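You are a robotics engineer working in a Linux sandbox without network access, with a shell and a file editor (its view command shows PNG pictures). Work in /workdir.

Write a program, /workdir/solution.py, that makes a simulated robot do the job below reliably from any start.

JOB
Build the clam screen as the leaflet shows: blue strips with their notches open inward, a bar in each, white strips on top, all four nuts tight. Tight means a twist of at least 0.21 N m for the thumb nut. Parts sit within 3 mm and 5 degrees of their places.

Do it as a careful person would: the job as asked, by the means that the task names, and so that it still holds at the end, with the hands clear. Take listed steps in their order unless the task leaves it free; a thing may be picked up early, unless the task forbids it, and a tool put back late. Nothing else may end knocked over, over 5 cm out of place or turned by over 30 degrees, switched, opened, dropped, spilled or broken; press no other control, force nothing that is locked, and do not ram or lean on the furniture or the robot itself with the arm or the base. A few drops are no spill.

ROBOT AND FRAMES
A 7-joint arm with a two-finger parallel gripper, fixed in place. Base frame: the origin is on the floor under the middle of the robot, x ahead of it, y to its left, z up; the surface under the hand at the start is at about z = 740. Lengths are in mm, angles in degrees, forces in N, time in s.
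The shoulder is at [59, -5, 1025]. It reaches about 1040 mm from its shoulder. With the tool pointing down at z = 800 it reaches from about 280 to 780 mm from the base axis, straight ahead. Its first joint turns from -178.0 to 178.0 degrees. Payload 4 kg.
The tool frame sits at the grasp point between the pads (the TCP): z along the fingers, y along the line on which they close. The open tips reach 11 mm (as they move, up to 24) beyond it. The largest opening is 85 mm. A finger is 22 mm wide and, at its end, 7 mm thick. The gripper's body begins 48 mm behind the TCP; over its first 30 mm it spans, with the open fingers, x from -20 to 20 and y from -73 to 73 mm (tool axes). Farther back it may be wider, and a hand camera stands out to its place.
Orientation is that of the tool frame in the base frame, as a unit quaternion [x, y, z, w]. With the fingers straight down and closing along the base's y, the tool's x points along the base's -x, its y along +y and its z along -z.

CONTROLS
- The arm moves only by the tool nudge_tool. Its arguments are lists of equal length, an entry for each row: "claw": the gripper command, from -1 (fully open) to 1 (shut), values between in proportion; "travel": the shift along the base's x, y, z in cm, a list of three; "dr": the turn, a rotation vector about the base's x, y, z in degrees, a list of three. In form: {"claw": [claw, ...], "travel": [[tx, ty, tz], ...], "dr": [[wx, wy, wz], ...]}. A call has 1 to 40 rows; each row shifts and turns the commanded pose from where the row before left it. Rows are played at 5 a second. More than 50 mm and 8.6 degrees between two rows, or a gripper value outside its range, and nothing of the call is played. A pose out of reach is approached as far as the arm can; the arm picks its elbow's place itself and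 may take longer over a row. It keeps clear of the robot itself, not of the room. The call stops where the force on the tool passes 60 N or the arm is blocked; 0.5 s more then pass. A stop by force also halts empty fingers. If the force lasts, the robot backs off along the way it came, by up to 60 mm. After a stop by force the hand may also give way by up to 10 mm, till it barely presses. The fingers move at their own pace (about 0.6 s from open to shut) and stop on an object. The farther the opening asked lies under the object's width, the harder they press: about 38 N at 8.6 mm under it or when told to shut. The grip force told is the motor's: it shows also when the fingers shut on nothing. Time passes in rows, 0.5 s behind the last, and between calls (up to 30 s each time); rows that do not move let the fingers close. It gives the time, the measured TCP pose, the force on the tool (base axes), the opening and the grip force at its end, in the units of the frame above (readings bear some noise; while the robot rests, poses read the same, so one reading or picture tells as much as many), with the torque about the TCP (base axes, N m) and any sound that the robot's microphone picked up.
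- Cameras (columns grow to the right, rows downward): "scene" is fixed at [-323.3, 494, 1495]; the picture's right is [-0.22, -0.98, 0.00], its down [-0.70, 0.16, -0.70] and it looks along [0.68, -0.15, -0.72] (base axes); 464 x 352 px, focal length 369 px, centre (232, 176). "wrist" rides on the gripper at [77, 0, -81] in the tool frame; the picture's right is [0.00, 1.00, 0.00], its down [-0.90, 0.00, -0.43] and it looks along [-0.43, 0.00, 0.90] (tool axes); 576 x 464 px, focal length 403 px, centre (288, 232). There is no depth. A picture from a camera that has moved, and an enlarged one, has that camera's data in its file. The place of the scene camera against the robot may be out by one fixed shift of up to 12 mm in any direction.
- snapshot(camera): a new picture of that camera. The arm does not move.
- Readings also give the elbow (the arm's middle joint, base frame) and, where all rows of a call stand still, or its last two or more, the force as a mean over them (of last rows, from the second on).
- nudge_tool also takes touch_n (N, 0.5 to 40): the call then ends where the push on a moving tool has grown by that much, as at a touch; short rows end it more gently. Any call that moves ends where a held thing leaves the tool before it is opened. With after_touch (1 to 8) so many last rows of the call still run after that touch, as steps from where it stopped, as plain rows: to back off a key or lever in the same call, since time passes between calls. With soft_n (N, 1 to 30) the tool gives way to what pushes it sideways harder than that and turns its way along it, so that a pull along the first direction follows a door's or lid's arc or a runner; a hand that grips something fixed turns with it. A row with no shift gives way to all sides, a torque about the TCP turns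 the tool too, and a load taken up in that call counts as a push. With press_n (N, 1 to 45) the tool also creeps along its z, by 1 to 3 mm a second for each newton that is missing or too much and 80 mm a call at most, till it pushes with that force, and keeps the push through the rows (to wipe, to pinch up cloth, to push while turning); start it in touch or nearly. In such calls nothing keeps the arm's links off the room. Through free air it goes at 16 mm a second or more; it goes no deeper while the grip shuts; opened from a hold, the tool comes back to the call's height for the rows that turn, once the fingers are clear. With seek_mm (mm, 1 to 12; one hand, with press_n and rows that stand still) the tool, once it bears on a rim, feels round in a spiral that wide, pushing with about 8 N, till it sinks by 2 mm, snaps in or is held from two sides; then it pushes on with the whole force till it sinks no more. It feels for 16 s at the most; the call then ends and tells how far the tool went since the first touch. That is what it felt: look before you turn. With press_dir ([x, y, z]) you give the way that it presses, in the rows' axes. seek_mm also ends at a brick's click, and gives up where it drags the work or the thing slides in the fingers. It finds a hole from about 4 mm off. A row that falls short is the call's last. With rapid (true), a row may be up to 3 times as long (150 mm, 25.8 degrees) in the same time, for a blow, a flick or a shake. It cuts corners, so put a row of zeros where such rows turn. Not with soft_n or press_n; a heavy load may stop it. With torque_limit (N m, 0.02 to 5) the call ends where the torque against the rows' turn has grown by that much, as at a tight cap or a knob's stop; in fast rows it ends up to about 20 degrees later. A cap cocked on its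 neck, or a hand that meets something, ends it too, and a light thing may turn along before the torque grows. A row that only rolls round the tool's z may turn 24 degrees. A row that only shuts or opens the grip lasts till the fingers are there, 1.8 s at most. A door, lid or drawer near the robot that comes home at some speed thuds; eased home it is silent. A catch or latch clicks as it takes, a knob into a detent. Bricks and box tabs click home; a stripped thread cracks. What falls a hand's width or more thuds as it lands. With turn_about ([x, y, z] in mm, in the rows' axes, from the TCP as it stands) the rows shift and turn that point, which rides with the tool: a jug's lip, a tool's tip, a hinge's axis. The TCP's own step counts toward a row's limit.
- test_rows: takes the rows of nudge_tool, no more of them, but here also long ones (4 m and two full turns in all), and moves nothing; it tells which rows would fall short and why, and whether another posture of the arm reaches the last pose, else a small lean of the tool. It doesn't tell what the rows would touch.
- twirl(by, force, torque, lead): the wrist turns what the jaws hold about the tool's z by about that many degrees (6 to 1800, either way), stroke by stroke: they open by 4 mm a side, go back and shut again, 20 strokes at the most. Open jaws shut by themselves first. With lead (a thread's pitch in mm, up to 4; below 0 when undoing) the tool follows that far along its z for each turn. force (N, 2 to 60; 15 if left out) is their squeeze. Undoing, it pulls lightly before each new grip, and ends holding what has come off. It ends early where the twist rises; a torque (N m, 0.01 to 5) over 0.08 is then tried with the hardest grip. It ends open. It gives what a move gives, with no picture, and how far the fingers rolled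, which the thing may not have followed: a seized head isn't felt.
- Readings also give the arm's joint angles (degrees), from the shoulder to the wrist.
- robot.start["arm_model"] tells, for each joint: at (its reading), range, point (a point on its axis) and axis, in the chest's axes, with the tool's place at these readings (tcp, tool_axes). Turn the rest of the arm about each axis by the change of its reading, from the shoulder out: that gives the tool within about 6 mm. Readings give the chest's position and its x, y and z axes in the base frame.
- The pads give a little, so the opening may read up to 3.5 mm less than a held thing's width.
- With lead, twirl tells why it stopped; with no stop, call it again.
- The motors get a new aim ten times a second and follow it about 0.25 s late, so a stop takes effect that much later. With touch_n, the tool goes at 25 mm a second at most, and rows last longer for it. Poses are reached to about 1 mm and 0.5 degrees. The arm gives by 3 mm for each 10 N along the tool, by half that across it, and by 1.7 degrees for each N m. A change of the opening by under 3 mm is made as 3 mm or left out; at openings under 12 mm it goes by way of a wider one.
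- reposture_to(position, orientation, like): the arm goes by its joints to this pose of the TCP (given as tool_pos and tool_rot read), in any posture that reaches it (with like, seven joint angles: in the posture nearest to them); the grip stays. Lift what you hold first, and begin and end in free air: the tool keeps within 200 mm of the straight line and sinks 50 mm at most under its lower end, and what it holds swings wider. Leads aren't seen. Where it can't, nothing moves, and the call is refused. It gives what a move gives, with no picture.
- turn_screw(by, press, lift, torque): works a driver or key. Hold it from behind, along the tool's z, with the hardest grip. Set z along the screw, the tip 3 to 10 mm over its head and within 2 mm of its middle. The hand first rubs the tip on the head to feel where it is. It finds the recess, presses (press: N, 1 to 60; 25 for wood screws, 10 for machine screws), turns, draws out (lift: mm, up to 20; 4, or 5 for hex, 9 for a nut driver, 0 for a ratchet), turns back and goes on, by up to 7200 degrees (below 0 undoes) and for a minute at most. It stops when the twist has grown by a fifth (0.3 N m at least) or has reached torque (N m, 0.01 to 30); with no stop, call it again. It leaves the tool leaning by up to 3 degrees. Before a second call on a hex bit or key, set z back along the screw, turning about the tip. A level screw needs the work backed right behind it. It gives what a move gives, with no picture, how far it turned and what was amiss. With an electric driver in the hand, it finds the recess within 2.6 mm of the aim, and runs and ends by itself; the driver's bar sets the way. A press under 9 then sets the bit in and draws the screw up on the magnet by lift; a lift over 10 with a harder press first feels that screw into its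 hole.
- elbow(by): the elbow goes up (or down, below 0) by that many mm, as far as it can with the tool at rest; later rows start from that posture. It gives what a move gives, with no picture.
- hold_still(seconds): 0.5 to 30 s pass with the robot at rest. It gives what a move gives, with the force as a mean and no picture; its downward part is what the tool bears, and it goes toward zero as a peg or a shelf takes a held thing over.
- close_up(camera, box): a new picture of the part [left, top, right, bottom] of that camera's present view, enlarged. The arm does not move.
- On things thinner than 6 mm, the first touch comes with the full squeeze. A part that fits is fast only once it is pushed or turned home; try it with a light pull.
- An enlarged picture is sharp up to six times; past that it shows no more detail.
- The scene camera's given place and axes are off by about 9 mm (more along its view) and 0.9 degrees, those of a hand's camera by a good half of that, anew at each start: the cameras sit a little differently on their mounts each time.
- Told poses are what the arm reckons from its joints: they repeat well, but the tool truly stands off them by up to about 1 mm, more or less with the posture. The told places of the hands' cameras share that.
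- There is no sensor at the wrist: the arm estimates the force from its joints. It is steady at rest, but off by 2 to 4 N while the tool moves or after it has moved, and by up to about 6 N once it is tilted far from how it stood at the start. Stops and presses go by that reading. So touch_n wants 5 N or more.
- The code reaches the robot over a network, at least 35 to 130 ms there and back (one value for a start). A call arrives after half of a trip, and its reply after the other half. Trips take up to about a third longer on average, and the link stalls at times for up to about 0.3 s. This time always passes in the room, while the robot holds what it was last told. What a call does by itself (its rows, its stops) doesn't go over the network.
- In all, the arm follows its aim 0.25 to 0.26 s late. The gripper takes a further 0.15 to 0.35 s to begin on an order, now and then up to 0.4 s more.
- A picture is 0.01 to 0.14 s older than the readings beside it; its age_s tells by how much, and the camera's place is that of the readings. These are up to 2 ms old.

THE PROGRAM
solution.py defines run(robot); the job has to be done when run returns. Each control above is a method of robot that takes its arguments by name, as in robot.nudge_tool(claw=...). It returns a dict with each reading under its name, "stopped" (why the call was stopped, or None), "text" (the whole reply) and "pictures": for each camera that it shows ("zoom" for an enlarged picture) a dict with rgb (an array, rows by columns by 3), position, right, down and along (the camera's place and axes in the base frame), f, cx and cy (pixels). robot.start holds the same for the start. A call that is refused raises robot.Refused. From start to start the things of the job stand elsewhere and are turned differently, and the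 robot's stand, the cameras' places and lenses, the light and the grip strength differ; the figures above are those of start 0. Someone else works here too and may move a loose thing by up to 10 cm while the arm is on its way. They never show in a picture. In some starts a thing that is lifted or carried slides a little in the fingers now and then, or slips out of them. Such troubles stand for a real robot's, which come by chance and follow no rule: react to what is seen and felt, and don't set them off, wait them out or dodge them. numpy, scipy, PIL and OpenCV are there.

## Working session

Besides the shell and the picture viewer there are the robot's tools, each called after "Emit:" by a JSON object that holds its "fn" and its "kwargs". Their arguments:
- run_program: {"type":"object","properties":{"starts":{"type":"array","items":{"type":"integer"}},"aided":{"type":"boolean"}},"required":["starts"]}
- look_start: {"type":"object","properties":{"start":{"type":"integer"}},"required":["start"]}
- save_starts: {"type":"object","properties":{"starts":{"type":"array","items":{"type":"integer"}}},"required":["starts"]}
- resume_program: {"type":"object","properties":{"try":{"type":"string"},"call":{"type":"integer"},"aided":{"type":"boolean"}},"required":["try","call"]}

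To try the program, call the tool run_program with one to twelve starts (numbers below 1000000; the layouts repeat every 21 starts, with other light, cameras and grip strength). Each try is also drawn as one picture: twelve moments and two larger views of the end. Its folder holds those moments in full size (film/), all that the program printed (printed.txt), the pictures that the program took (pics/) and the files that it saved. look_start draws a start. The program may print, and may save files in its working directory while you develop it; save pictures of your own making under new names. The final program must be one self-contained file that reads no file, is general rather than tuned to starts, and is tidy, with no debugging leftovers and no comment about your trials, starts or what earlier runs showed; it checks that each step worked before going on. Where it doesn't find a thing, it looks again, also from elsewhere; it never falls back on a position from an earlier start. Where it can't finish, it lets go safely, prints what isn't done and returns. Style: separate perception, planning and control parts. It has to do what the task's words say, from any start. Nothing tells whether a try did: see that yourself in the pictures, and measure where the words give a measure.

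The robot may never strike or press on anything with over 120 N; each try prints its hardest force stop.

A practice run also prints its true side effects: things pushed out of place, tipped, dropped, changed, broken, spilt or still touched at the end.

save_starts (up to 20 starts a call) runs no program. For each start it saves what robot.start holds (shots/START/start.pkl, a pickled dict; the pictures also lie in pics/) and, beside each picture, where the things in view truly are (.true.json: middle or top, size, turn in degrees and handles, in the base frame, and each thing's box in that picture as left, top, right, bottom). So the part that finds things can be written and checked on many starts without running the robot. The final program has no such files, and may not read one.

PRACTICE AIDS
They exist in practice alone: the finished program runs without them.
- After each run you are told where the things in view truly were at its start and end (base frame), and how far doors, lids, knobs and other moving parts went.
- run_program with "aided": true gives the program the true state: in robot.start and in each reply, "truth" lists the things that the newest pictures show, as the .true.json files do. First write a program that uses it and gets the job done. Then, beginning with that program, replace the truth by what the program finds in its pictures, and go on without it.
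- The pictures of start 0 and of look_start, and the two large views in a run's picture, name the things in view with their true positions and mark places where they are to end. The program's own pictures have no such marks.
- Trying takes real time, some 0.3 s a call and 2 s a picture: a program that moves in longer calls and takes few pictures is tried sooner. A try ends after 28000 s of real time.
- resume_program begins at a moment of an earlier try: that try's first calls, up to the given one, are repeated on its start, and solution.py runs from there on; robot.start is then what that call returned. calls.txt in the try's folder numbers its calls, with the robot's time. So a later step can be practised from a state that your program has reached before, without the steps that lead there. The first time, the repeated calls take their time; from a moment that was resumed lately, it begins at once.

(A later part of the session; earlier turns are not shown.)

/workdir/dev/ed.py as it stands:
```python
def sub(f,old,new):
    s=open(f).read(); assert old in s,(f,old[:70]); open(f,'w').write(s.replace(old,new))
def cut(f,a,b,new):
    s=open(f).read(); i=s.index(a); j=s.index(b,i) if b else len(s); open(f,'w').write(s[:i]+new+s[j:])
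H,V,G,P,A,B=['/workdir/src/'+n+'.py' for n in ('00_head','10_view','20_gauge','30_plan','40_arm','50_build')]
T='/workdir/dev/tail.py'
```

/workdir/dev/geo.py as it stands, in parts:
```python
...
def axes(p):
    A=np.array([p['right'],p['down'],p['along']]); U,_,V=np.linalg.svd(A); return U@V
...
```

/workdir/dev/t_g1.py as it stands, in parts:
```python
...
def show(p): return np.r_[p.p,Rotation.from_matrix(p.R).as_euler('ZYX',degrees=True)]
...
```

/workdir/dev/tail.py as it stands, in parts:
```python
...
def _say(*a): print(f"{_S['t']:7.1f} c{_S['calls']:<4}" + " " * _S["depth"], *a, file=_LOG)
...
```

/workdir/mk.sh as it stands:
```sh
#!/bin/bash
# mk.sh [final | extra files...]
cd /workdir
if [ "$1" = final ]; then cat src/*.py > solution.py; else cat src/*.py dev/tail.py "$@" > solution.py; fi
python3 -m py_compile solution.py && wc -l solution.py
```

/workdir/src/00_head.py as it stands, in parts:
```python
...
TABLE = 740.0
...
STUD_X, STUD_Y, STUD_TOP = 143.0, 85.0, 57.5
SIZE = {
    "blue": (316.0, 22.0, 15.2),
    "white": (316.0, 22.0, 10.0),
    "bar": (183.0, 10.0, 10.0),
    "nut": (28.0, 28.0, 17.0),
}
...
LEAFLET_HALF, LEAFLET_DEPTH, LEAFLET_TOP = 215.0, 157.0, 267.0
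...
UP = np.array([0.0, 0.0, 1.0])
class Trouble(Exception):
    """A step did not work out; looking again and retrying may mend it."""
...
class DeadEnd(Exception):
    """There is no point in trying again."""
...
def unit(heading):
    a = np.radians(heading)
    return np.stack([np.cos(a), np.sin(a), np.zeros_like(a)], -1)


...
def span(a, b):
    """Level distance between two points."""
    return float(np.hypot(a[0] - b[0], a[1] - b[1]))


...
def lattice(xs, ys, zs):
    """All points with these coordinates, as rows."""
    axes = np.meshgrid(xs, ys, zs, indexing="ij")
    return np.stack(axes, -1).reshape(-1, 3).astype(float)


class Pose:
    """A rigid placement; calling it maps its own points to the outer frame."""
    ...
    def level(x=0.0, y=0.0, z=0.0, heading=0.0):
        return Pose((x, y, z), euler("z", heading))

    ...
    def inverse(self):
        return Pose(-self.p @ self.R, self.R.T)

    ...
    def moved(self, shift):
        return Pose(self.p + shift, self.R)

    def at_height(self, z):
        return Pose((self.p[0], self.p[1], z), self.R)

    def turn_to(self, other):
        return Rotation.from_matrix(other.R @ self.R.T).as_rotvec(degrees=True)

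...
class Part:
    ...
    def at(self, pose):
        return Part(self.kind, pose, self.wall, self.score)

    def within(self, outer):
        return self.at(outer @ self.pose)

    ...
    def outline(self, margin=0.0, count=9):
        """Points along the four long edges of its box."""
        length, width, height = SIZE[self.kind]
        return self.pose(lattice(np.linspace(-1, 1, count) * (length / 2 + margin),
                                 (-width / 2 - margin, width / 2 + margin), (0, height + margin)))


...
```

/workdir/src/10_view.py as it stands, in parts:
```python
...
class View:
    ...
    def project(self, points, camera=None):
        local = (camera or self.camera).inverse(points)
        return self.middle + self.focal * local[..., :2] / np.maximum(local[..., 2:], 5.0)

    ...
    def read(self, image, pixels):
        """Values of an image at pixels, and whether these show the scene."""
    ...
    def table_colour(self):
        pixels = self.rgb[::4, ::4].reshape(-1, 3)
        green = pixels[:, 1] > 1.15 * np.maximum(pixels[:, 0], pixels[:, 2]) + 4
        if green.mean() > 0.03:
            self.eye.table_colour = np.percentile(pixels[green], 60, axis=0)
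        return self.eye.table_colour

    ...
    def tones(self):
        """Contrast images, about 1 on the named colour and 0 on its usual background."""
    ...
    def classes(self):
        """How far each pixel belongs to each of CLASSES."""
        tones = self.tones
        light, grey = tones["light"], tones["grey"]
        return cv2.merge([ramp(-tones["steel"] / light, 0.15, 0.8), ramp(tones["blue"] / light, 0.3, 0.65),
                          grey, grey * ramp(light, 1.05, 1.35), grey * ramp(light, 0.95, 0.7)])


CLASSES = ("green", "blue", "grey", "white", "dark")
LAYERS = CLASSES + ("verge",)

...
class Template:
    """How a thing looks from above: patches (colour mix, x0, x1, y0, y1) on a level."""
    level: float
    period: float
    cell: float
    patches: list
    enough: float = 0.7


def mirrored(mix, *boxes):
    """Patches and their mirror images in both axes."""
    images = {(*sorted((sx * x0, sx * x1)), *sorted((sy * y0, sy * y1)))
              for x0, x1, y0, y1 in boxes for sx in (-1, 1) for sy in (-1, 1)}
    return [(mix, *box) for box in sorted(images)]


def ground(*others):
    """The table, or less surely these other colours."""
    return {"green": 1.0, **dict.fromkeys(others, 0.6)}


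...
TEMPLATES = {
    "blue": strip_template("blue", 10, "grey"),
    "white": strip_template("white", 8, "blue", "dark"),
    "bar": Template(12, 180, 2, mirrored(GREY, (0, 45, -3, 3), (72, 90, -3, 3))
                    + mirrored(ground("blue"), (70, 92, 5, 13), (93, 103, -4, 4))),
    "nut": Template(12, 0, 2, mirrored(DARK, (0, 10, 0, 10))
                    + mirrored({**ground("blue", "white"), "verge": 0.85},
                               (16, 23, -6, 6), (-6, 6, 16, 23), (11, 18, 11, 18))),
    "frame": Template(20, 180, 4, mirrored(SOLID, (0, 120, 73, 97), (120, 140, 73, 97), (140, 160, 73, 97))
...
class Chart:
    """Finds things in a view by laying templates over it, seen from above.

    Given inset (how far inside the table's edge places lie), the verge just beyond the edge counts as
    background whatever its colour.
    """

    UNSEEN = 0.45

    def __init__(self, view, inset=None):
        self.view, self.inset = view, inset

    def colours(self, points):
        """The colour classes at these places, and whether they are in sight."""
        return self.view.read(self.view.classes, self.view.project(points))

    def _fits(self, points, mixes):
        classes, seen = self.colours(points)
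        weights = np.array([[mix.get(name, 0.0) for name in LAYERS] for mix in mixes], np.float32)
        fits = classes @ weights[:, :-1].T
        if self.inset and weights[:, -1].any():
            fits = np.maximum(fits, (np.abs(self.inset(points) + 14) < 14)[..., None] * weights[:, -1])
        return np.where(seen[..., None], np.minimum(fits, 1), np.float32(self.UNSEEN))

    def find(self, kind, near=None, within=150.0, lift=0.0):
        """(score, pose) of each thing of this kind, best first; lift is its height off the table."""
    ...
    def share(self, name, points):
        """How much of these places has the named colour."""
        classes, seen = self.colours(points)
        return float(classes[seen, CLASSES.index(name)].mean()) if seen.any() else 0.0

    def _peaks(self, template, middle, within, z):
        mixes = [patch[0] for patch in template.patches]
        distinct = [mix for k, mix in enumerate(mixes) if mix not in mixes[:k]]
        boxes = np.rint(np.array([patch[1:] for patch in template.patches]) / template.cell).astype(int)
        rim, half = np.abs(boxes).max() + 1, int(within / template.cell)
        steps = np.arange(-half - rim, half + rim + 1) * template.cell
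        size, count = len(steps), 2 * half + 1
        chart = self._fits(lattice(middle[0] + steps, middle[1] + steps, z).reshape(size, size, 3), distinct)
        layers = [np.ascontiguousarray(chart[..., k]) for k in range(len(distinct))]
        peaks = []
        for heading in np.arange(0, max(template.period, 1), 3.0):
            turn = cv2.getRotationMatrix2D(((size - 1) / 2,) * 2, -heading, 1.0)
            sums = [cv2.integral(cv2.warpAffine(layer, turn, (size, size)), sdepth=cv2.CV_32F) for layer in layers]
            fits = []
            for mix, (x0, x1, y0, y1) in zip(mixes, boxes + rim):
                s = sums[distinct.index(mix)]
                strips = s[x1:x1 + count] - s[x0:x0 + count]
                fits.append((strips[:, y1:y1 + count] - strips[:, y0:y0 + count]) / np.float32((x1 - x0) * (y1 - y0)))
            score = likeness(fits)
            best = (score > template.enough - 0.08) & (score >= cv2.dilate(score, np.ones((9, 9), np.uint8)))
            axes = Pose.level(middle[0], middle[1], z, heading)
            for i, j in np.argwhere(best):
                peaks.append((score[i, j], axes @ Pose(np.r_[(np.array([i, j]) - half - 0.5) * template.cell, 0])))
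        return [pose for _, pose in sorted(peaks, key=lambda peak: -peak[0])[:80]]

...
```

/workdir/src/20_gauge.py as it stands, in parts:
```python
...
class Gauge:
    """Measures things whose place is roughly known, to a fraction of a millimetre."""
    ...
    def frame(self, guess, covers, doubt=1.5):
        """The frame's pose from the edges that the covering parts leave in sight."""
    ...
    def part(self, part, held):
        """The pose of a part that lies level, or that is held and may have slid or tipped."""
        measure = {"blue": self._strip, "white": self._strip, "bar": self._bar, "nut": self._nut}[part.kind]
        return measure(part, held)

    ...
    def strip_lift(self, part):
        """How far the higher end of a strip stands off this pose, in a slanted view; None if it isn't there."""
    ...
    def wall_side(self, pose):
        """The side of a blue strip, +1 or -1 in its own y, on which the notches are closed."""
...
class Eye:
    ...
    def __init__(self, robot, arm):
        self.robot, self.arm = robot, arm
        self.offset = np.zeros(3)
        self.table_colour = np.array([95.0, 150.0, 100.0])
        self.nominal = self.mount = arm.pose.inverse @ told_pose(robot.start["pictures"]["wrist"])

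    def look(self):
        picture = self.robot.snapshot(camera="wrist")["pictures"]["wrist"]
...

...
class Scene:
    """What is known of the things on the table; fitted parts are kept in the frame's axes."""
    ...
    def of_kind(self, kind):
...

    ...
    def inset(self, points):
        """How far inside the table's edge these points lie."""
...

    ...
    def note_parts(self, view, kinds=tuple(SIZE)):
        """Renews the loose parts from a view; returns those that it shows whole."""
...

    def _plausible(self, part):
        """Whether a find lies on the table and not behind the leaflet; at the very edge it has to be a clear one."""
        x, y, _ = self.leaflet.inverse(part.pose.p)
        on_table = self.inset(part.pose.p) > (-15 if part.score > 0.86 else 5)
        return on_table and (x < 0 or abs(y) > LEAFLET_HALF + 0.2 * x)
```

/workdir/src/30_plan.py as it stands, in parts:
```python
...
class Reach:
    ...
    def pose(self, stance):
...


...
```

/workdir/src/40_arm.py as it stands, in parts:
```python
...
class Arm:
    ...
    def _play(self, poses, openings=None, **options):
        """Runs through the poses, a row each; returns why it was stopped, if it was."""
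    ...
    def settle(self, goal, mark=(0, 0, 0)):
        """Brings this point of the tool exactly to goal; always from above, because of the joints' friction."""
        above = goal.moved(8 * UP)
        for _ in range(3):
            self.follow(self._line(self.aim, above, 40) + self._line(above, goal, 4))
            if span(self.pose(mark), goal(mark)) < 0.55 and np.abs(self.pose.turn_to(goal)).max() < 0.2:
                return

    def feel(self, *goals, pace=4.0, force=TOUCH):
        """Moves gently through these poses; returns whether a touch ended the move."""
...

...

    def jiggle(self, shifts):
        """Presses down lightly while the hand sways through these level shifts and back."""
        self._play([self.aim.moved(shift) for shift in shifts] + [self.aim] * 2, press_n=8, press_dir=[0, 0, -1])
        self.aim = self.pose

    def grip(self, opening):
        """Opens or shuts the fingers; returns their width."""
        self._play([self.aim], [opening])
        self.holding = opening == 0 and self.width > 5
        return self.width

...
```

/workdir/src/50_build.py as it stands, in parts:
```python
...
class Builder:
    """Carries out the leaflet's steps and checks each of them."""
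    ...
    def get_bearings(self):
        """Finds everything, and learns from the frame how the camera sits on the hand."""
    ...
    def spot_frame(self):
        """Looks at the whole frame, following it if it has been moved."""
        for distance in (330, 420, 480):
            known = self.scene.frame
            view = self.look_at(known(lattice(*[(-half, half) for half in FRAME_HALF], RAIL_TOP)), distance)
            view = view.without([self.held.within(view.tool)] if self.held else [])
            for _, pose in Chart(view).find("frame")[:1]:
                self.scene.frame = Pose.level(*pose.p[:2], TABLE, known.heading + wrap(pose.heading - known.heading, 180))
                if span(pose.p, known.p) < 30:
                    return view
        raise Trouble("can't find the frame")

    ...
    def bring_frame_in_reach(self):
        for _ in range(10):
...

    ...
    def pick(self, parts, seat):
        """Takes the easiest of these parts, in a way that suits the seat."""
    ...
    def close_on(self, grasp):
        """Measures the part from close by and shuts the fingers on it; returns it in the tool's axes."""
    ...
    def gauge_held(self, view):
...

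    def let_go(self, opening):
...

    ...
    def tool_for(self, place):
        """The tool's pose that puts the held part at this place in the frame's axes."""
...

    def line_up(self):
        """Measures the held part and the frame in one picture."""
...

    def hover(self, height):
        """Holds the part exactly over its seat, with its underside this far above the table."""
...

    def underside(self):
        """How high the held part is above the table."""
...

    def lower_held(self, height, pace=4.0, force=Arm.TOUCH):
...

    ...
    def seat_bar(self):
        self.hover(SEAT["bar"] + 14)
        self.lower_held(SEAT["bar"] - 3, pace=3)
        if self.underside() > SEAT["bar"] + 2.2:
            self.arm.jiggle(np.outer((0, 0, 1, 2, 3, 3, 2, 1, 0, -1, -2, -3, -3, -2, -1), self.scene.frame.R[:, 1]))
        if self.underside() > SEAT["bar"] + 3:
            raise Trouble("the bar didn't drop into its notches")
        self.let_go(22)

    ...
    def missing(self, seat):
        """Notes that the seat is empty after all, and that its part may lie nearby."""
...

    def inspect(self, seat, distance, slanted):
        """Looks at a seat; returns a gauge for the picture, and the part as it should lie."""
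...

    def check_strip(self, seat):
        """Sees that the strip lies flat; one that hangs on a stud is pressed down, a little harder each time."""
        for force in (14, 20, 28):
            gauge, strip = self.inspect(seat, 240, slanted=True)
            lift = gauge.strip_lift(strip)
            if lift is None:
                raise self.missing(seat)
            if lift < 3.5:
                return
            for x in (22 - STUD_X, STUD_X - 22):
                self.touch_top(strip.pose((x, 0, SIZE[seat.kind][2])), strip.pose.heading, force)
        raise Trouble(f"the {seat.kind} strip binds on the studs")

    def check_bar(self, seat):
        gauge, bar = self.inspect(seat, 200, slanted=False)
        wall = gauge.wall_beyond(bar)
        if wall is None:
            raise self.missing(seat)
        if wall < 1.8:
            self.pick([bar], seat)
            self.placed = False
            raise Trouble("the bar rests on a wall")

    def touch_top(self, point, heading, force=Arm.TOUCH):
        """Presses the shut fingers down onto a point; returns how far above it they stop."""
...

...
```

View /tmp/a.png

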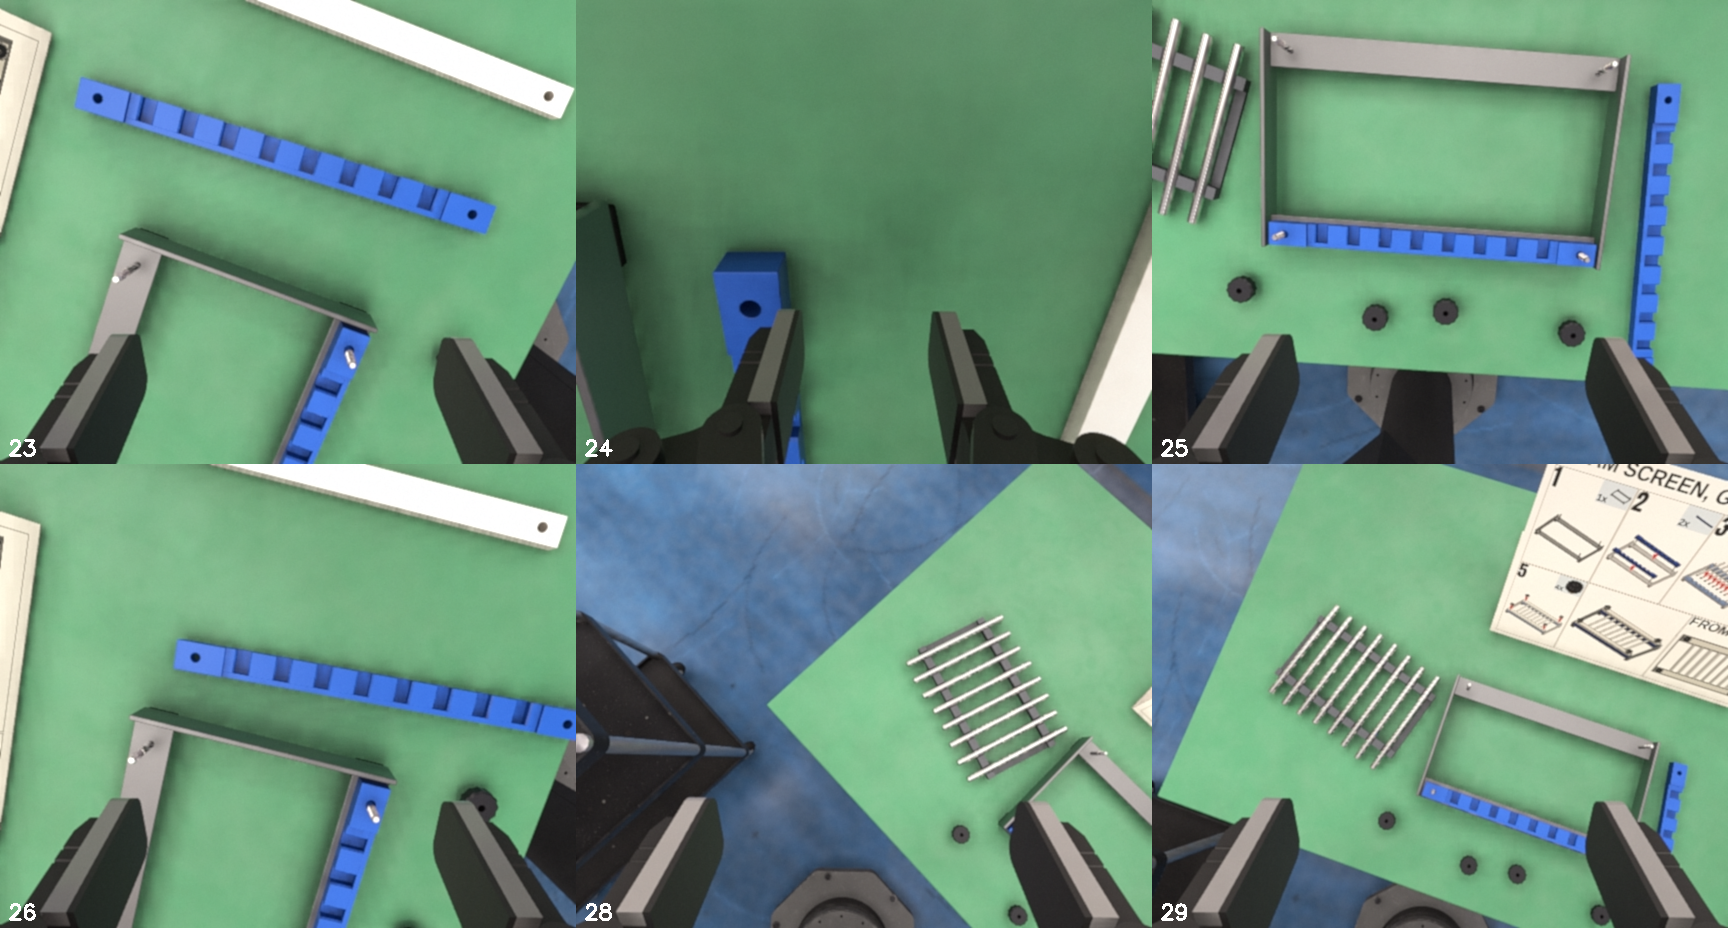

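```bash
cd /workdir && cat > /tmp/q.py <<'E'
exec(open('/workdir/dev/lib.py').read())
import os
for d in sorted(glob.glob('/workdir/runs/01[0-8]*')):
    try: R=Run(os.path.basename(d)); st=unp(R.log['check'][0][2])
    except Exception as e: continue
    sc=Scene(); sc.__dict__.update(st['scene'])
    S=[];F=[]
    try:
      for k in range(1,12):
        v=R.view(k); v.eye.mount=st['eye']['mount']; v.eye.nominal=st['eye']['nominal']; v.eye.offset=st['eye']['offset']
        ratio=v.tones['blue']/v.tones['light']
        for p in sc.of_kind('blue'):
            a,s=v.read(ratio,v.project(p.pose(lattice(np.arange(-150,150,3),(-6,0,6),12)))); S+=list(a[s])
        g=lattice(np.arange(-500,1400,10),np.arange(-1000,1400,10),TABLE); i=sc.inset(g); g=g[(i<-20)&(i>-60)]
        a,s=v.read(ratio,v.project(g)); F+=list(a[s])
    except Exception as e: continue
    if S: print(os.path.basename(d),np.percentile(S,[5,25,50,95]),np.percentile(F,[50,90,99]))
E
python3 /tmp/q.py
```

```text
011_start6 [0.94 1.08 1.14 1.28] [0.52 0.59 0.62]
013_start0 [0.68 0.73 0.78 0.93] [0.35 0.44 0.48]
013_start15 [0.84 0.95 1.   1.1 ] [0.43 0.51 0.55]
013_start19 [0.75 0.82 0.88 1.03] [0.39 0.48 0.53]
013_start7 [0.65 0.83 0.92 1.03] [0.42 0.5  0.54]
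016_start0 [0.68 0.73 0.78 0.93] [0.35 0.44 0.48]
016_start7 [0.74 0.86 0.93 1.03] [0.42 0.5  0.54]
017_start22 [0.94 1.03 1.07 1.21] [0.43 0.51 0.55]
017_start23 [0.85 0.99 1.03 1.16] [0.41 0.51 0.55]
017_start27 [0.79 0.85 0.91 1.15] [0.47 0.54 0.58]
017_start34 [0.75 0.84 0.9  1.02] [0.37 0.44 0.48]
018_start44 [0.78 1.06 1.1  1.23] [0.46 0.56 0.6 ]
018_start46 [0.7  0.76 0.8  0.96] [0.37 0.45 0.49]
018_start48 [0.79 0.84 0.89 1.14] [0.45 0.53 0.57]
018_start49 [0.93 1.   1.02 1.12] [0.39 0.46 0.5 ]
```

```bash
cd /workdir && cat > /tmp/e.py <<'E'
exec(open('/workdir/dev/ed.py').read())
sub(V,'''LAYERS = CLASSES + ("verge",)''','''LAYERS = CLASSES + ("off table",)''')
sub(V,'''    """The table, or less surely these other colours."""
    return {"green": 1.0, **dict.fromkeys(others, 0.6)}''','''    """The table, what lies beyond its edge, or less surely these other colours."""
    return {"green": 1.0, "off table": 0.85, **dict.fromkeys(others, 0.6)}''')
sub(V,'''                    + mirrored({**ground("blue", "white"), "verge": 0.85},
                               (16, 23, -6, 6), (-6, 6, 16, 23), (11, 18, 11, 18))),''','''                    + mirrored(ground("blue", "white"), (16, 23, -6, 6), (-6, 6, 16, 23), (11, 18, 11, 18))),''')
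sub(V,'''    Given inset (how far inside the table's edge places lie), the verge just beyond the edge counts as
    background whatever its colour.
''','''    Given inset (how far inside the table's edge places lie), it looks for things on the table only, and
    what lies beyond the edge counts as background whatever its colour.
''')
sub(V,'''(np.abs(self.inset(points) + 14) < 14)[..., None]''','''(self.inset(points) < 0)[..., None]''')
sub(V,'''            for i, j in np.argwhere(best):
                peaks.append((score[i, j], axes @ Pose(np.r_[(np.array([i, j]) - half - 0.5) * template.cell, 0])))
''','''            places = axes((np.argwhere(best) - half - 0.5) * template.cell @ np.eye(2, 3))
            keep = self.inset(places) > template.inset if self.inset else slice(None)
            peaks += [(value, Pose(place, axes.R)) for value, place in zip(score[best][keep], places[keep])]
''')
sub(V,'''    """How a thing looks from above: patches (colour mix, x0, x1, y0, y1) on a level."""
''','''    """How a thing looks from above: patches (colour mix, x0, x1, y0, y1) on a level.

    Its middle lies at least inset inside the table's edge, and a find has to score enough.
    """
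''')
sub(V,'''    enough: float = 0.7
''','''    inset: float = 5.0
    enough: float = 0.7
''')
sub(V,'''(-6, 6, 16, 23), (11, 18, 11, 18))),''','''(-6, 6, 16, 23), (11, 18, 11, 18)), -15),''')
sub(G,'''        on_table = self.inset(part.pose.p) > (-15 if part.score > 0.86 else 5)
''','''        on_table = self.inset(part.pose.p) > (TEMPLATES[part.kind].inset if part.score > 0.86 else 5)
''')
sub(B,'''Chart(view).find("frame")[:1]''','''Chart(view, self.scene.inset).find("frame")[:1]''')
E
python3 /tmp/e.py && cat > dev/t_find.py <<'E'
# re-detects loose parts in the first survey of saved runs
exec(open('/workdir/dev/lib.py').read())
import os
for d in sorted(glob.glob('/workdir/runs/01[1-9]*')+glob.glob('/workdir/runs/0[2-9]*')):
    if len(sys.argv)>1 and not any(a in d for a in sys.argv[1:]): continue
    try: R=Run(os.path.basename(d)); st=unp(R.log['check'][0][2]); assert R.log['check'][0][0]=='fit' and R.log['check'][0][1]<80
    except Exception as e: continue
    sc=Scene(); sc.__dict__.update(st['scene']); old=[(p.kind) for p in sc.loose]; sc.loose=[]; t=time.process_time()
    for k in range(1,12):
        v=R.view(k); v.eye.mount=st['eye']['mount']; v.eye.nominal=st['eye']['nominal']; v.eye.offset=st['eye']['offset']
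        sc.note_parts(v)
    print(os.path.basename(d),[old.count(k) for k in SIZE],[len(sc.of_kind(k)) for k in SIZE],[round(min([p.score for p in sc.of_kind(k)]+[1]),2) for k in SIZE],round(time.process_time()-t))
E
cat > /tmp/q.py <<'E'
exec(open('/workdir/dev/lib.py').read())
R=Run('018_start46')
for k in (25,26,27,30,31,32,61):
    v=R.view(k); sc=Scene(); sc.__dict__.update(R.state(k)['scene']); sc.loose=[]
    w=sc.note_parts(v,('blue',)); print(k,[(show(p.pose)[:4],round(p.score,2)) for p in sc.loose],len(w), [Gauge(v).wall_side(p.pose) for p in w])
E
python3 /tmp/q.py; python3 dev/t_find.py 013 017 018
```

```text
25 [] 0 []
26 [(array([558.18, 225.78, 740.  ,  48.63]), 0.74)] 0 []
27 [(array([557.91, 224.63, 740.  ,  48.88]), 0.93)] 1 [1]
30 [(array([557.14, 223.99, 740.  ,  48.88]), 0.93)] 1 [1]
31 [(array([557.7 , 223.92, 740.  ,  48.88]), 0.93)] 1 [1]
32 [] 0 []
61 [(array([557.36, 224.42, 740.  ,  48.75]), 0.93)] 1 [1]
017_start22 [2, 2, 8, 4] [2, 2, 8, 4] [0.98, 0.95, 0.89, 0.95] 15
017_start23 [2, 2, 8, 3] [2, 2, 8, 4] [0.99, 0.95, 0.89, 0.91] 16Traceback (most recent call last):
  File "/workdir/dev/t_find.py", line 11, in <module>
    sc.note_parts(v)
    ~~~~~~~~~~~~~^^^
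  File "<string>", line 769, in note_parts
  File "<string>", line 385, in find
  File "<string>", line 409, in _peaks
cv2.error: OpenCV(4.12.0) /io/opencv/modules/imgproc/src/sumpixels.dispatch.cpp:408: error: (-210:Unsupported format or combination of formats)  in function 'integral'
```

```bash
cd /workdir && cat > /tmp/q.py <<'E'
exec(open('/workdir/dev/lib.py').read())
R=Run('017_start27'); st=unp(R.log['check'][0][2])
for k in range(1,12):
    v=R.view(k); print(k,v.classes.dtype,v.table_colour.dtype,v.table_colour,{n:t.dtype.name for n,t in v.tones.items()})
E
python3 /tmp/q.py | cut -c1-200; python3 -c "import numpy; print(numpy.__version__)"
```

```text
1 float32 float32 [131. 196. 156.] {'steel': 'float32', 'blue': 'float32', 'white': 'float32', 'grey': 'float32', 'light': 'float32'}
2 float32 float32 [130. 198. 156.] {'steel': 'float32', 'blue': 'float32', 'white': 'float32', 'grey': 'float32', 'light': 'float32'}
3 float32 float32 [119. 183. 143.] {'steel': 'float32', 'blue': 'float32', 'white': 'float32', 'grey': 'float32', 'light': 'float32'}
4 float32 float32 [124. 188. 148.] {'steel': 'float32', 'blue': 'float32', 'white': 'float32', 'grey': 'float32', 'light': 'float32'}
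5 float32 float32 [126. 185. 148.] {'steel': 'float32', 'blue': 'float32', 'white': 'float32', 'grey': 'float32', 'light': 'float32'}
6 float64 float64 [ 95. 150. 100.] {'steel': 'float64', 'blue': 'float64', 'white': 'float64', 'grey': 'float64', 'light': 'float64'}
7 float64 float64 [ 95. 150. 100.] {'steel': 'float64', 'blue': 'float64', 'white': 'float64', 'grey': 'float64', 'light': 'float64'}
8 float32 float32 [129. 196. 154.] {'steel': 'float32', 'blue': 'float32', 'white': 'float32', 'grey': 'float32', 'light': 'float32'}
9 float32 float32 [119. 186. 145.] {'steel': 'float32', 'blue': 'float32', 'white': 'float32', 'grey': 'float32', 'light': 'float32'}
10 float32 float32 [117. 181. 142.] {'steel': 'float32', 'blue': 'float32', 'white': 'float32', 'grey': 'float32', 'light': 'float32'}
11 float32 float32 [112. 172. 135.] {'steel': 'float32', 'blue': 'float32', 'white': 'float32', 'grey': 'float32', 'light': 'float32'}
2.3.5
```

```bash
cd /workdir && cat > /tmp/e.py <<'E'
exec(open('/workdir/dev/ed.py').read())
sub(G,'''np.array([95.0, 150.0, 100.0])''','''np.array([115, 175, 125], np.float32)''')
sub('/workdir/dev/lib.py',"e.table_colour=m['table']","e.table_colour=np.float32(m['table'])")
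cut(A,'    def jiggle(self, shifts):','    def grip(self','''    def sway(self, reach):
        """Presses down lightly while the hand goes to and fro by this level vector."""
        shares = np.r_[0, 0:3, 3, 3:-3:-1, -3, -3:1, 0] / 3
        self._play([self.aim.moved(share * reach) for share in shares], press_n=8, press_dir=[0, 0, -1])
        self.aim = self.pose

''')
sub(B,'''            self.arm.jiggle(np.outer((0, 0, 1, 2, 3, 3, 2, 1, 0, -1, -2, -3, -3, -2, -1), self.scene.frame.R[:, 1]))
''','''            self.arm.sway(3 * self.scene.frame.R[:, 1])
''')
E
python3 /tmp/e.py; cat > /tmp/x4.py <<'E'

def _exp(self):
    self.get_bearings(); seat = self.todo[0]; arm = self.arm
    self.bring_frame_in_reach()
    self.pick(self.find(seat), seat)
    for k, ang in enumerate((90, 0, 225, 270, 180, 45, 135, 315, 90, 0, 200, 300)):
      try:
        self.line_up()
        off = Pose(1.0 * unit(float(ang)))
        true = self.seat; self.seat = true.at(off @ true.pose)
        self.hover(STUD_TOP + 4); self.lower_held(STUD_TOP - 8, pace=2)
        self.gauge_held(self.eye.look())
        goal = self.tool_for(self.seat.pose.at_height(self.underside())); self.seat = true
        e = goal.p - arm.pose.p; e[2] = 0
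        _say("EXP err", e, arm.pose.turn_to(goal))
        arm.aim = arm.aim
        arm.feel(arm.aim.moved(e - 3 * UP), arm.aim.moved(e + (33 - self.underside()) * UP), force=10)
        rel = self.scene.frame.inverse @ arm.pose @ self.held.pose
        _say("EXP trial", k, ang, "u", round(self.underside(), 1), "off", rel(lattice((-STUD_X, STUD_X), 0, 0))[:, :2].ravel())
        if self.underside() > 38 and k % 3 != 2:
            for axis in (1, 0, 1):
                arm.sway(2.5 * self.scene.frame.R[:, axis]); _say("EXP sway", axis, round(self.underside(), 1))
                if self.underside() < 38: break
            self.lower_held(19, force=10); _say("EXP then", round(self.underside(), 1))
        elif self.underside() < 38:
            self.lower_held(19, force=10); _say("EXP free", round(self.underside(), 1))
        self.let_go(36)
        for n in range(4):
            gauge, strip = self.inspect(seat, 240, slanted=True)
            lift = gauge.strip_lift(strip); _say("EXP lift", lift)
            if lift is None or lift < 3.5: break
            for x in (22 - STUD_X, STUD_X - 22):
                top = self.touch_top(strip.pose((x, 0, 15.2)), strip.pose.heading, 12)
                z = arm.pose.p[2]
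                if top > 3.5: arm.sway(2.5 * strip.pose.R[:, 1 - n % 2])
                _say("EXP press", round(top, 1), round(arm.pose.p[2] - z, 1))
        part = seat.within(self.scene.frame)
        src, grasp = self.planner.grasp([part], seat)
        self.held = self.close_on(grasp); self.seat = grasp.seat
        _say("EXP pull", arm.feel(arm.aim.moved(44 * UP), pace=4, force=14))
      except Trouble as t:
        _say("EXP abort", t); raise
    raise DeadEnd("experiment over")
Builder.build = _exp
E
./mk.sh /tmp/x4.py; python3 dev/t_find.py 017 018; python3 -c "
import numpy as np; print(np.r_[0, 0:3, 3, 3:-3:-1, -3, -3:1, 0])"
```

```text
1802 solution.py
017_start22 [2, 2, 8, 4] [2, 2, 8, 4] [0.98, 0.95, 0.89, 0.95] 18
017_start23 [2, 2, 8, 3] [2, 2, 8, 4] [0.99, 0.95, 0.89, 0.91] 19
017_start27 [2, 2, 8, 4] [2, 2, 8, 4] [0.98, 0.95, 0.93, 0.92] 18
017_start34 [2, 2, 8, 4] [2, 2, 8, 5] [0.92, 0.96, 0.92, 0.88] 18
018_start44 [2, 2, 8, 4] [2, 2, 8, 4] [0.98, 0.96, 0.93, 0.91] 19
018_start46 [2, 2, 8, 4] [2, 2, 8, 4] [0.97, 0.95, 0.89, 0.94] 18
018_start48 [2, 2, 8, 4] [2, 2, 8, 4] [0.97, 0.95, 0.9, 0.92] 18
018_start49 [2, 2, 8, 4] [2, 2, 8, 4] [0.98, 0.96, 0.93, 0.95] 18
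[ 0  0  1  2  3  3  2  1  0 -1 -2 -3 -3 -2 -1  0  0]
```

Emit:
{"fn": "run_program", "kwargs": {"starts": [22]}}

```text
start 22: the program ran to its end; ended at 618 s after 296 calls; force stops 0; side effects: none; picture: runs/019_start22/film.png
truly, at the start (base frame, mm): screen frame middle [507.0, 374.0, 769.0], turned -51.0 degrees; steel bar middle [249.0, 734.0, 750.0], turned -70.0 degrees; steel bar middle [257.0, 705.0, 750.0], turned -70.0 degrees; steel bar middle [268.0, 677.0, 750.0], turned -70.0 degrees; steel bar middle [281.0, 650.0, 750.0], turned -70.0 degrees; steel bar middle [292.0, 622.0, 750.0], turned -70.0 degrees; steel bar middle [300.0, 593.0, 750.0], turned -70.0 degrees; steel bar middle [307.0, 564.0, 750.0], turned -70.0 degrees; steel bar middle [319.0, 536.0, 750.0], turned -70.0 degrees; notched strip middle [606.0, 156.0, 748.0], turned 41.0 degrees; clamp strip middle [726.0, 105.0, 745.0], turned 44.0 degrees; notched strip middle [684.0, 154.0, 748.0], turned 47.0 degrees; clamp strip middle [837.0, 57.0, 745.0], turned 47.0 degrees; thumb nut middle [250.0, 437.0, 748.0], turned 81.0 degrees; thumb nut middle [277.0, 313.0, 748.0], turned 28.0 degrees; thumb nut middle [256.0, 367.0, 748.0], turned 106.0 degrees
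truly, at the end (base frame, mm): screen frame middle [511.0, 377.0, 769.0], turned -52.0 degrees; steel bar middle [249.0, 734.0, 750.0], turned -70.0 degrees; steel bar middle [257.0, 705.0, 750.0], turned -70.0 degrees; steel bar middle [268.0, 677.0, 750.0], turned -70.0 degrees; steel bar middle [281.0, 650.0, 750.0], turned -70.0 degrees; steel bar middle [292.0, 622.0, 750.0], turned -70.0 degrees; steel bar middle [300.0, 593.0, 750.0], turned -70.0 degrees; steel bar middle [307.0, 564.0, 750.0], turned -70.0 degrees; steel bar middle [319.0, 536.0, 750.0], turned -70.0 degrees; notched strip middle [78.0, 489.0, 748.0], turned 133.0 degrees; clamp strip middle [726.0, 105.0, 745.0], turned 44.0 degrees; notched strip middle [684.0, 154.0, 748.0], turned 47.0 degrees; clamp strip middle [837.0, 57.0, 745.0], turned 47.0 degrees; thumb nut middle [250.0, 437.0, 748.0], turned 81.0 degrees; thumb nut middle [277.0, 313.0, 748.0], turned 28.0 degrees; thumb nut middle [256.0, 367.0, 748.0], turned 106.0 degrees
Not finished: experiment over. Still to fit: blue, blue, bar, bar, bar, bar, bar, bar, bar, bar, white, white, nut, nut, nut, nut.
troubles: 0
```

```bash
cd /workdir && grep EXP runs/019_start22/log.txt | sed -e 's/  */ /g' | cut -d' ' -f5- | tr '\n' '|' | sed 's/|err/\nerr/g'
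```

```text
err [-0.06 0.04 0. ] [-0.37 -0.16 -0.33]|trial 0 90 u 38.4 off [-142.55 84.73 143.44 86.36]|sway 1 19.7|then 19.7|lift 3.2949095980577567|pull False
err [-0.21 0. 0. ] [ 0.1 0.23 -0.12]|trial 1 0 u 41.5 off [-142.05 83.92 143.95 84.53]|sway 1 41.6|sway 0 41.6|sway 1 41.5|then 41.2|lift 1.3808060760335366|pull False
err [ 0.36 -0.23 0. ] [-0.13 0.19 0.04]|trial 2 225 u 41.1 off [-143.85 84.11 142.15 83.94]|lift 18.917924301308744|press 22.9 -0.2|press 23.2 -0.1|lift 19.216991513353037|press 22.9 -21.5|press 1.4 0.0|lift 2.054377956932626|pull False
err [ 0.63 -0.32 0. ] [-0.18 -0.1 -0.01]|trial 3 270 u 41.0 off [-143.66 84.45 142.34 83.96]|sway 1 19.3|then 19.3|lift 1.6283203954966439|pull False
err [ 0.15 -0.3 0. ] [ 0.3 0.21 -0.13]|trial 4 180 u 41.4 off [-144.16 84.12 141.84 84.75]|sway 1 41.5|sway 0 41.4|sway 1 41.4|then 41.6|lift 19.059370599238036|press 22.9 -0.4|press 1.4 0.0|lift 1.9808009000123548|pull False
err [0.15 0.05 0. ] [-0.16 -0.16 -0.1 ]|trial 5 45 u 33.0 off [-142.58 84.94 143.42 85.44]|free 18.9|lift 1.121827432700229|pull False
err [ 0.17 -0.51 0. ] [-0.04 -0.04 -0.01]|trial 6 135 u 40.9 off [-144.21 85.36 141.79 85.39]|sway 1 40.9|sway 0 40.9|sway 1 23.0|then 19.7|lift 0.3882316675352513|pull False
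err [-0.15 0.06 0. ] [-0.02 0.09 0.11]|trial 7 315 u 41.1 off [-142.56 84.92 143.44 84.38]|sway 1 41.1|sway 0 41.1|sway 1 41.1|then 40.6|lift 0.4855208221132443|pull False
err [-0.2 0.36 0. ] [-0.3 -0.12 -0.07]|trial 8 90 u 33.4 off [-142.55 85.69 143.44 86.06]|free 19.4|lift 0.19951970116380835|pull False
err [0.09 0.3 0. ] [-0.03 0.12 -0.01]|trial 9 0 u 41.3 off [-142.08 84.68 143.92 84.74]|sway 1 41.3|sway 0 41.3|sway 1 41.3|then 41.3|lift 19.426232004691087|press 22.9 -0.1|press 23.1 -0.1|lift 19.080067289965427|press 22.9 -7.6|press 1.4 0.0|lift 2.9328130390243814|pull False
err [-0.39 -0.41 0. ] [-0.06 -0.05 0.05]|trial 10 200 u 40.9 off [-143.89 84.85 142.11 84.6 ]|sway 1 41.0|sway 0 41.1|sway 1 41.0|then 40.9|lift 1.3463514702248176|pull False
err [-0.02 -0.31 0. ] [ 0.03 0.03 -0.05]|trial 11 300 u 32.7 off [-142.7 84.2 143.3 84.44]|free 20.0|lift 0.27374328797270664|pull False|
```

```bash
cd /workdir && cat > /tmp/e.py <<'E'
exec(open('/workdir/dev/ed.py').read())
cut(B,'    def check_strip(self, seat):','    def check_bar(self','''    def check_strip(self, seat):
        """Sees that the strip lies flat, and makes sure by touch if the picture leaves a doubt."""
        gauge, strip = self.inspect(seat, 240, slanted=True)
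        lift = gauge.strip_lift(strip)
        if lift is None:
            raise self.missing(seat)
        if lift > 2 and not any(self.press_home(strip, way) for way in (0, 90, 45, 135, 0)):
            raise Trouble(f"the {seat.kind} strip binds on the studs")

    def press_home(self, strip, way):
        """Presses on a strip's ends and rubs those that hang on a stud; returns whether both were down."""
        down = True
        for x in (22 - STUD_X, STUD_X - 22):
            if self.touch_top(strip.pose((x, 0, SIZE[strip.kind][2])), strip.pose.heading, 14) > 4:
                self.arm.sway(2.5 * unit(strip.pose.heading + way))
                down = False
        return down

''')
sub(A,'''        above = goal.moved(8 * UP)
        for _ in range(3):''','''        above = goal.moved(8 * UP)
        for _ in range(5):''')
E
python3 /tmp/e.py; cat > /tmp/q.py <<'E'
exec(open('/workdir/dev/lib.py').read())
R=Run('017_start34'); st=unp(R.log['check'][0][2]); sc=Scene(); sc.__dict__.update(st['scene']); true=[p.pose.p for p in sc.of_kind('nut')]; sc.loose=[]; ims=[]
for k in range(1,12):
    v=R.view(k); v.eye.mount=st['eye']['mount']; v.eye.nominal=st['eye']['nominal']; v.eye.offset=st['eye']['offset']
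    sc.loose=[]; sc.note_parts(v,('nut',))
    bad=[p for p in sc.loose if min(span(p.pose.p,t) for t in true)>15]
    if bad:
        im=v.rgb.astype(np.uint8).copy()
        for p in bad: print(k,p.pose.p,p.score,sc.inset(p.pose.p)); outline(v,'nut',p.pose,im,(255,0,0))
        ims.append(im)
sheet(ims,len(ims))
E
python3 /tmp/q.py
```

```text
3 [264.85 656.12 740.  ] 0.8754969648582239 -6.120845427143877
9 [235.4  180.34 740.  ] 0.88698404767654 -14.601727017699886
```

View /tmp/a.png

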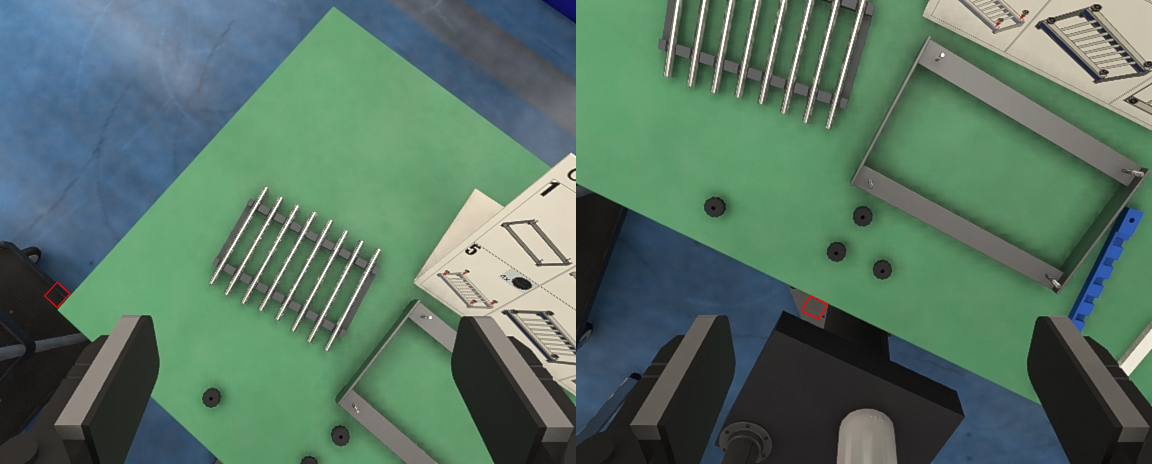

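```bash
cd /workdir && cat > /tmp/q.py <<'E'
exec(open('/workdir/dev/lib.py').read())
import os
for d in sorted(glob.glob('/workdir/runs/01[1-8]*')):
    try: R=Run(os.path.basename(d)); st=unp(R.log['check'][0][2]); assert R.log['check'][0][0]=='fit' and R.log['check'][0][1]<80
    except Exception as e: continue
    sc=Scene(); sc.__dict__.update(st['scene']); out=[]
    for k in range(1,12):
        v=R.view(k); v.eye.mount=st['eye']['mount']; v.eye.nominal=st['eye']['nominal']; v.eye.offset=st['eye']['offset']
        ch=Chart(v,sc.inset)
        for s,p in ch.find('nut'):
            if sc.inset(p.p)<12 and s>0.8: out.append((k,p.p[:2].round().tolist(),round(s,2),round(float(sc.inset(p.p)))  ,round(ch.share('green',p(20*unit(np.arange(0,360.,15))+12*UP)),2)))
    print(os.path.basename(d),out)
E
python3 /tmp/q.py
```

```text
016_start0 []
016_start7 [(7, [234.0, -186.0], 0.9, -14, 0.3), (7, [234.0, -147.0], 0.9, -12, 0.29), (7, [236.0, -118.0], 0.84, -8, 0.33), (8, [236.0, -42.0], 0.81, -4, 0.32), (8, [237.0, -5.0], 0.81, -3, 0.31), (9, [234.0, 119.0], 0.9, -7, 0.32), (9, [234.0, 94.0], 0.89, -7, 0.32), (9, [234.0, 147.0], 0.89, -7, 0.32), (9, [236.0, 175.0], 0.89, -6, 0.33), (10, [228.0, 224.0], 0.9, -14, 0.31), (10, [228.0, 252.0], 0.9, -15, 0.3)]
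017_start22 []
017_start23 [(1, [407.0, 1009.0], 0.83, -3, 0.34), (1, [376.0, 1041.0], 0.82, -4, 0.31), (9, [310.0, 92.0], 0.89, -14, 0.29), (10, [95.0, 336.0], 0.91, 5, 0.62), (10, [166.0, 235.0], 0.89, -14, 0.29), (10, [193.0, 210.0], 0.86, -12, 0.28), (11, [94.0, 338.0], 0.91, 6, 0.7)]
017_start27 []
017_start34 [(2, [357.0, 659.0], 0.81, -9, 0.33), (3, [265.0, 656.0], 0.88, -6, 0.29), (3, [954.0, 391.0], 0.8, -7, 0.33), (8, [234.0, 7.0], 0.9, -16, 0.29), (8, [235.0, -21.0], 0.9, -15, 0.3), (8, [235.0, -51.0], 0.9, -15, 0.3), (9, [235.0, 180.0], 0.89, -15, 0.3)]
018_start44 [(1, [407.0, 1010.0], 0.82, -4, 0.31), (9, [311.0, 91.0], 0.89, -15, 0.3), (10, [93.0, 336.0], 0.91, 5, 0.63), (10, [190.0, 211.0], 0.89, -13, 0.29), (11, [93.0, 339.0], 0.91, 6, 0.71)]
018_start46 [(1, [422.0, 1127.0], 0.81, -4, 0.34), (9, [463.0, 76.0], 0.87, -15, 0.28), (9, [499.0, 40.0], 0.85, -15, 0.29)]
018_start48 []
018_start49 [(8, [234.0, -22.0], 0.9, -16, 0.31), (8, [234.0, -52.0], 0.9, -16, 0.3)]
```

```bash
cd /workdir && cat > /tmp/e.py <<'E'
exec(open('/workdir/dev/ed.py').read())
sub(V,'''    """How a thing looks from above: patches (colour mix, x0, x1, y0, y1) on a level.

    Its middle lies at least inset inside the table's edge, and a find has to score enough.
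    """
''','''    """How a thing looks from above: patches (colour mix, x0, x1, y0, y1) on a level."""
''')
sub(V,'''    inset: float = 5.0
''','')
sub(V,'''(11, 18, 11, 18)), -15),''','''(11, 18, 11, 18))),''')
sub(V,'self.inset(places) > template.inset if','self.inset(places) > 0 if')
cut(G,'    def _plausible(self, part):',None,'''    def _plausible(self, part):
        """Whether a find lies on the table and not behind the leaflet."""
        x, y, _ = self.leaflet.inverse(part.pose.p)
        return self.inset(part.pose.p) > 0 and (x < 0 or abs(y) > LEAFLET_HALF + 0.2 * x)


''')
E
python3 /tmp/e.py; python3 dev/t_find.py; grep -h twirl runs/017_start22/log.txt | sed -e 's/  */ /g' | cut -c1-330 | head -4; sed -n 1,3p runs/017_start22/calls.txt; grep -m2 -A3 twirl runs/017_start22/calls.txt | cut -c1-400
```

```text
016_start0 [2, 2, 8, 4] [2, 2, 8, 4] [0.98, 0.96, 0.85, 0.94] 20
016_start7 [2, 2, 8, 4] [2, 2, 8, 4] [0.99, 0.95, 0.92, 0.91] 20
017_start22 [2, 2, 8, 4] [2, 2, 8, 4] [0.98, 0.95, 0.89, 0.95] 22
017_start23 [2, 2, 8, 3] [2, 2, 8, 4] [0.99, 0.95, 0.89, 0.91] 23
017_start27 [2, 2, 8, 4] [2, 2, 8, 4] [0.98, 0.95, 0.93, 0.92] 22
017_start34 [2, 2, 8, 4] [2, 2, 8, 4] [0.92, 0.96, 0.92, 0.96] 20
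018_start44 [2, 2, 8, 4] [2, 2, 8, 4] [0.98, 0.96, 0.93, 0.91] 23
018_start46 [2, 2, 8, 4] [2, 2, 8, 4] [0.97, 0.95, 0.89, 0.94] 22
018_start48 [2, 2, 8, 4] [2, 2, 8, 4] [0.97, 0.95, 0.9, 0.92] 23
018_start49 [2, 2, 8, 4] [2, 2, 10, 4] [0.98, 0.96, 0.73, 0.95] 22
 611.2 c259 . twirl 0 {'by': 1800, 'lead': 1.0, 'torque': 0.4} [351.6, 432.4, 816.1] F [-0.6, -0.2, -0.8] w 38.8 q [79, 47, 39, 91, -34, 54, -170] {'fingers rolled': 930.0, 'strokes': 6} 
 682.9 c260 . twirl 0 {'by': 1800, 'lead': 1.0, 'torque': 0.4} [351.2, 432.8, 812.5] F [1.0, -0.2, -1.2] w 38.8 q [80, 48, 40, 90, -35, 55, -170] {'fingers rolled': 900.0, 'strokes': 6} 
 723.0 c261 . twirl 0 {'by': 1800, 'lead': 1.0, 'torque': 0.4} [351.4, 433.5, 810.6] F [0.5, -1.1, -0.5] w 38.8 q [73, 46, 29, 88, -25, 53, -132] the twist at the wrist rose to the torque asked for {'fingers rolled': 336.0, 'strokes': 4} 
 827.0 c285 . twirl 0 {'by': 1800, 'lead': 1.0, 'torque': 0.4} [663.0, 315.3, 816.6] F [-0.5, -1.7, 0.1] w 39.2 q [36, 64, 27, 43, -25, 76, -158] {'fingers rolled': 900.0, 'strokes': 6} 
1 11.1 s nudge_tool
2 11.3 s snapshot
3 13.7 s nudge_tool
259 611.2 s twirl
260 682.9 s twirl
261 723.0 s twirl
262 724.4 s nudge_tool
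263 730.4 s nudge_tool
```

```bash
cd /workdir && cat > /tmp/q.py <<'E'
exec(open('/workdir/dev/lib.py').read())
R=Run('018_start49'); st=unp(R.log['check'][0][2]); sc=Scene(); sc.__dict__.update(st['scene']); true=[p.pose.p for p in sc.of_kind('bar')]; sc.loose=[]; ims=[]
for k in range(1,12):
    v=R.view(k); v.eye.mount=st['eye']['mount']; v.eye.nominal=st['eye']['nominal']; v.eye.offset=st['eye']['offset']
    sc.loose=[]; sc.note_parts(v,('bar',))
    bad=[p for p in sc.loose if min(span(p.pose.p,t) for t in true)>30]
    if bad:
        im=v.rgb.astype(np.uint8).copy()
        for p in bad: print(k,p.pose.p,p.score,sc.inset(p.pose.p)); outline(v,'bar',p.pose,im,(255,0,0))
        ims.append(im)
sheet(ims[:2],len(ims[:2]))
E
python3 /tmp/q.py
```

```text
3 [377.61 749.   740.  ] 0.742416549913053 0.16818315932880523
3 [256.71 740.21 745.  ] 0.7261750532136171 4.599241226267452
```

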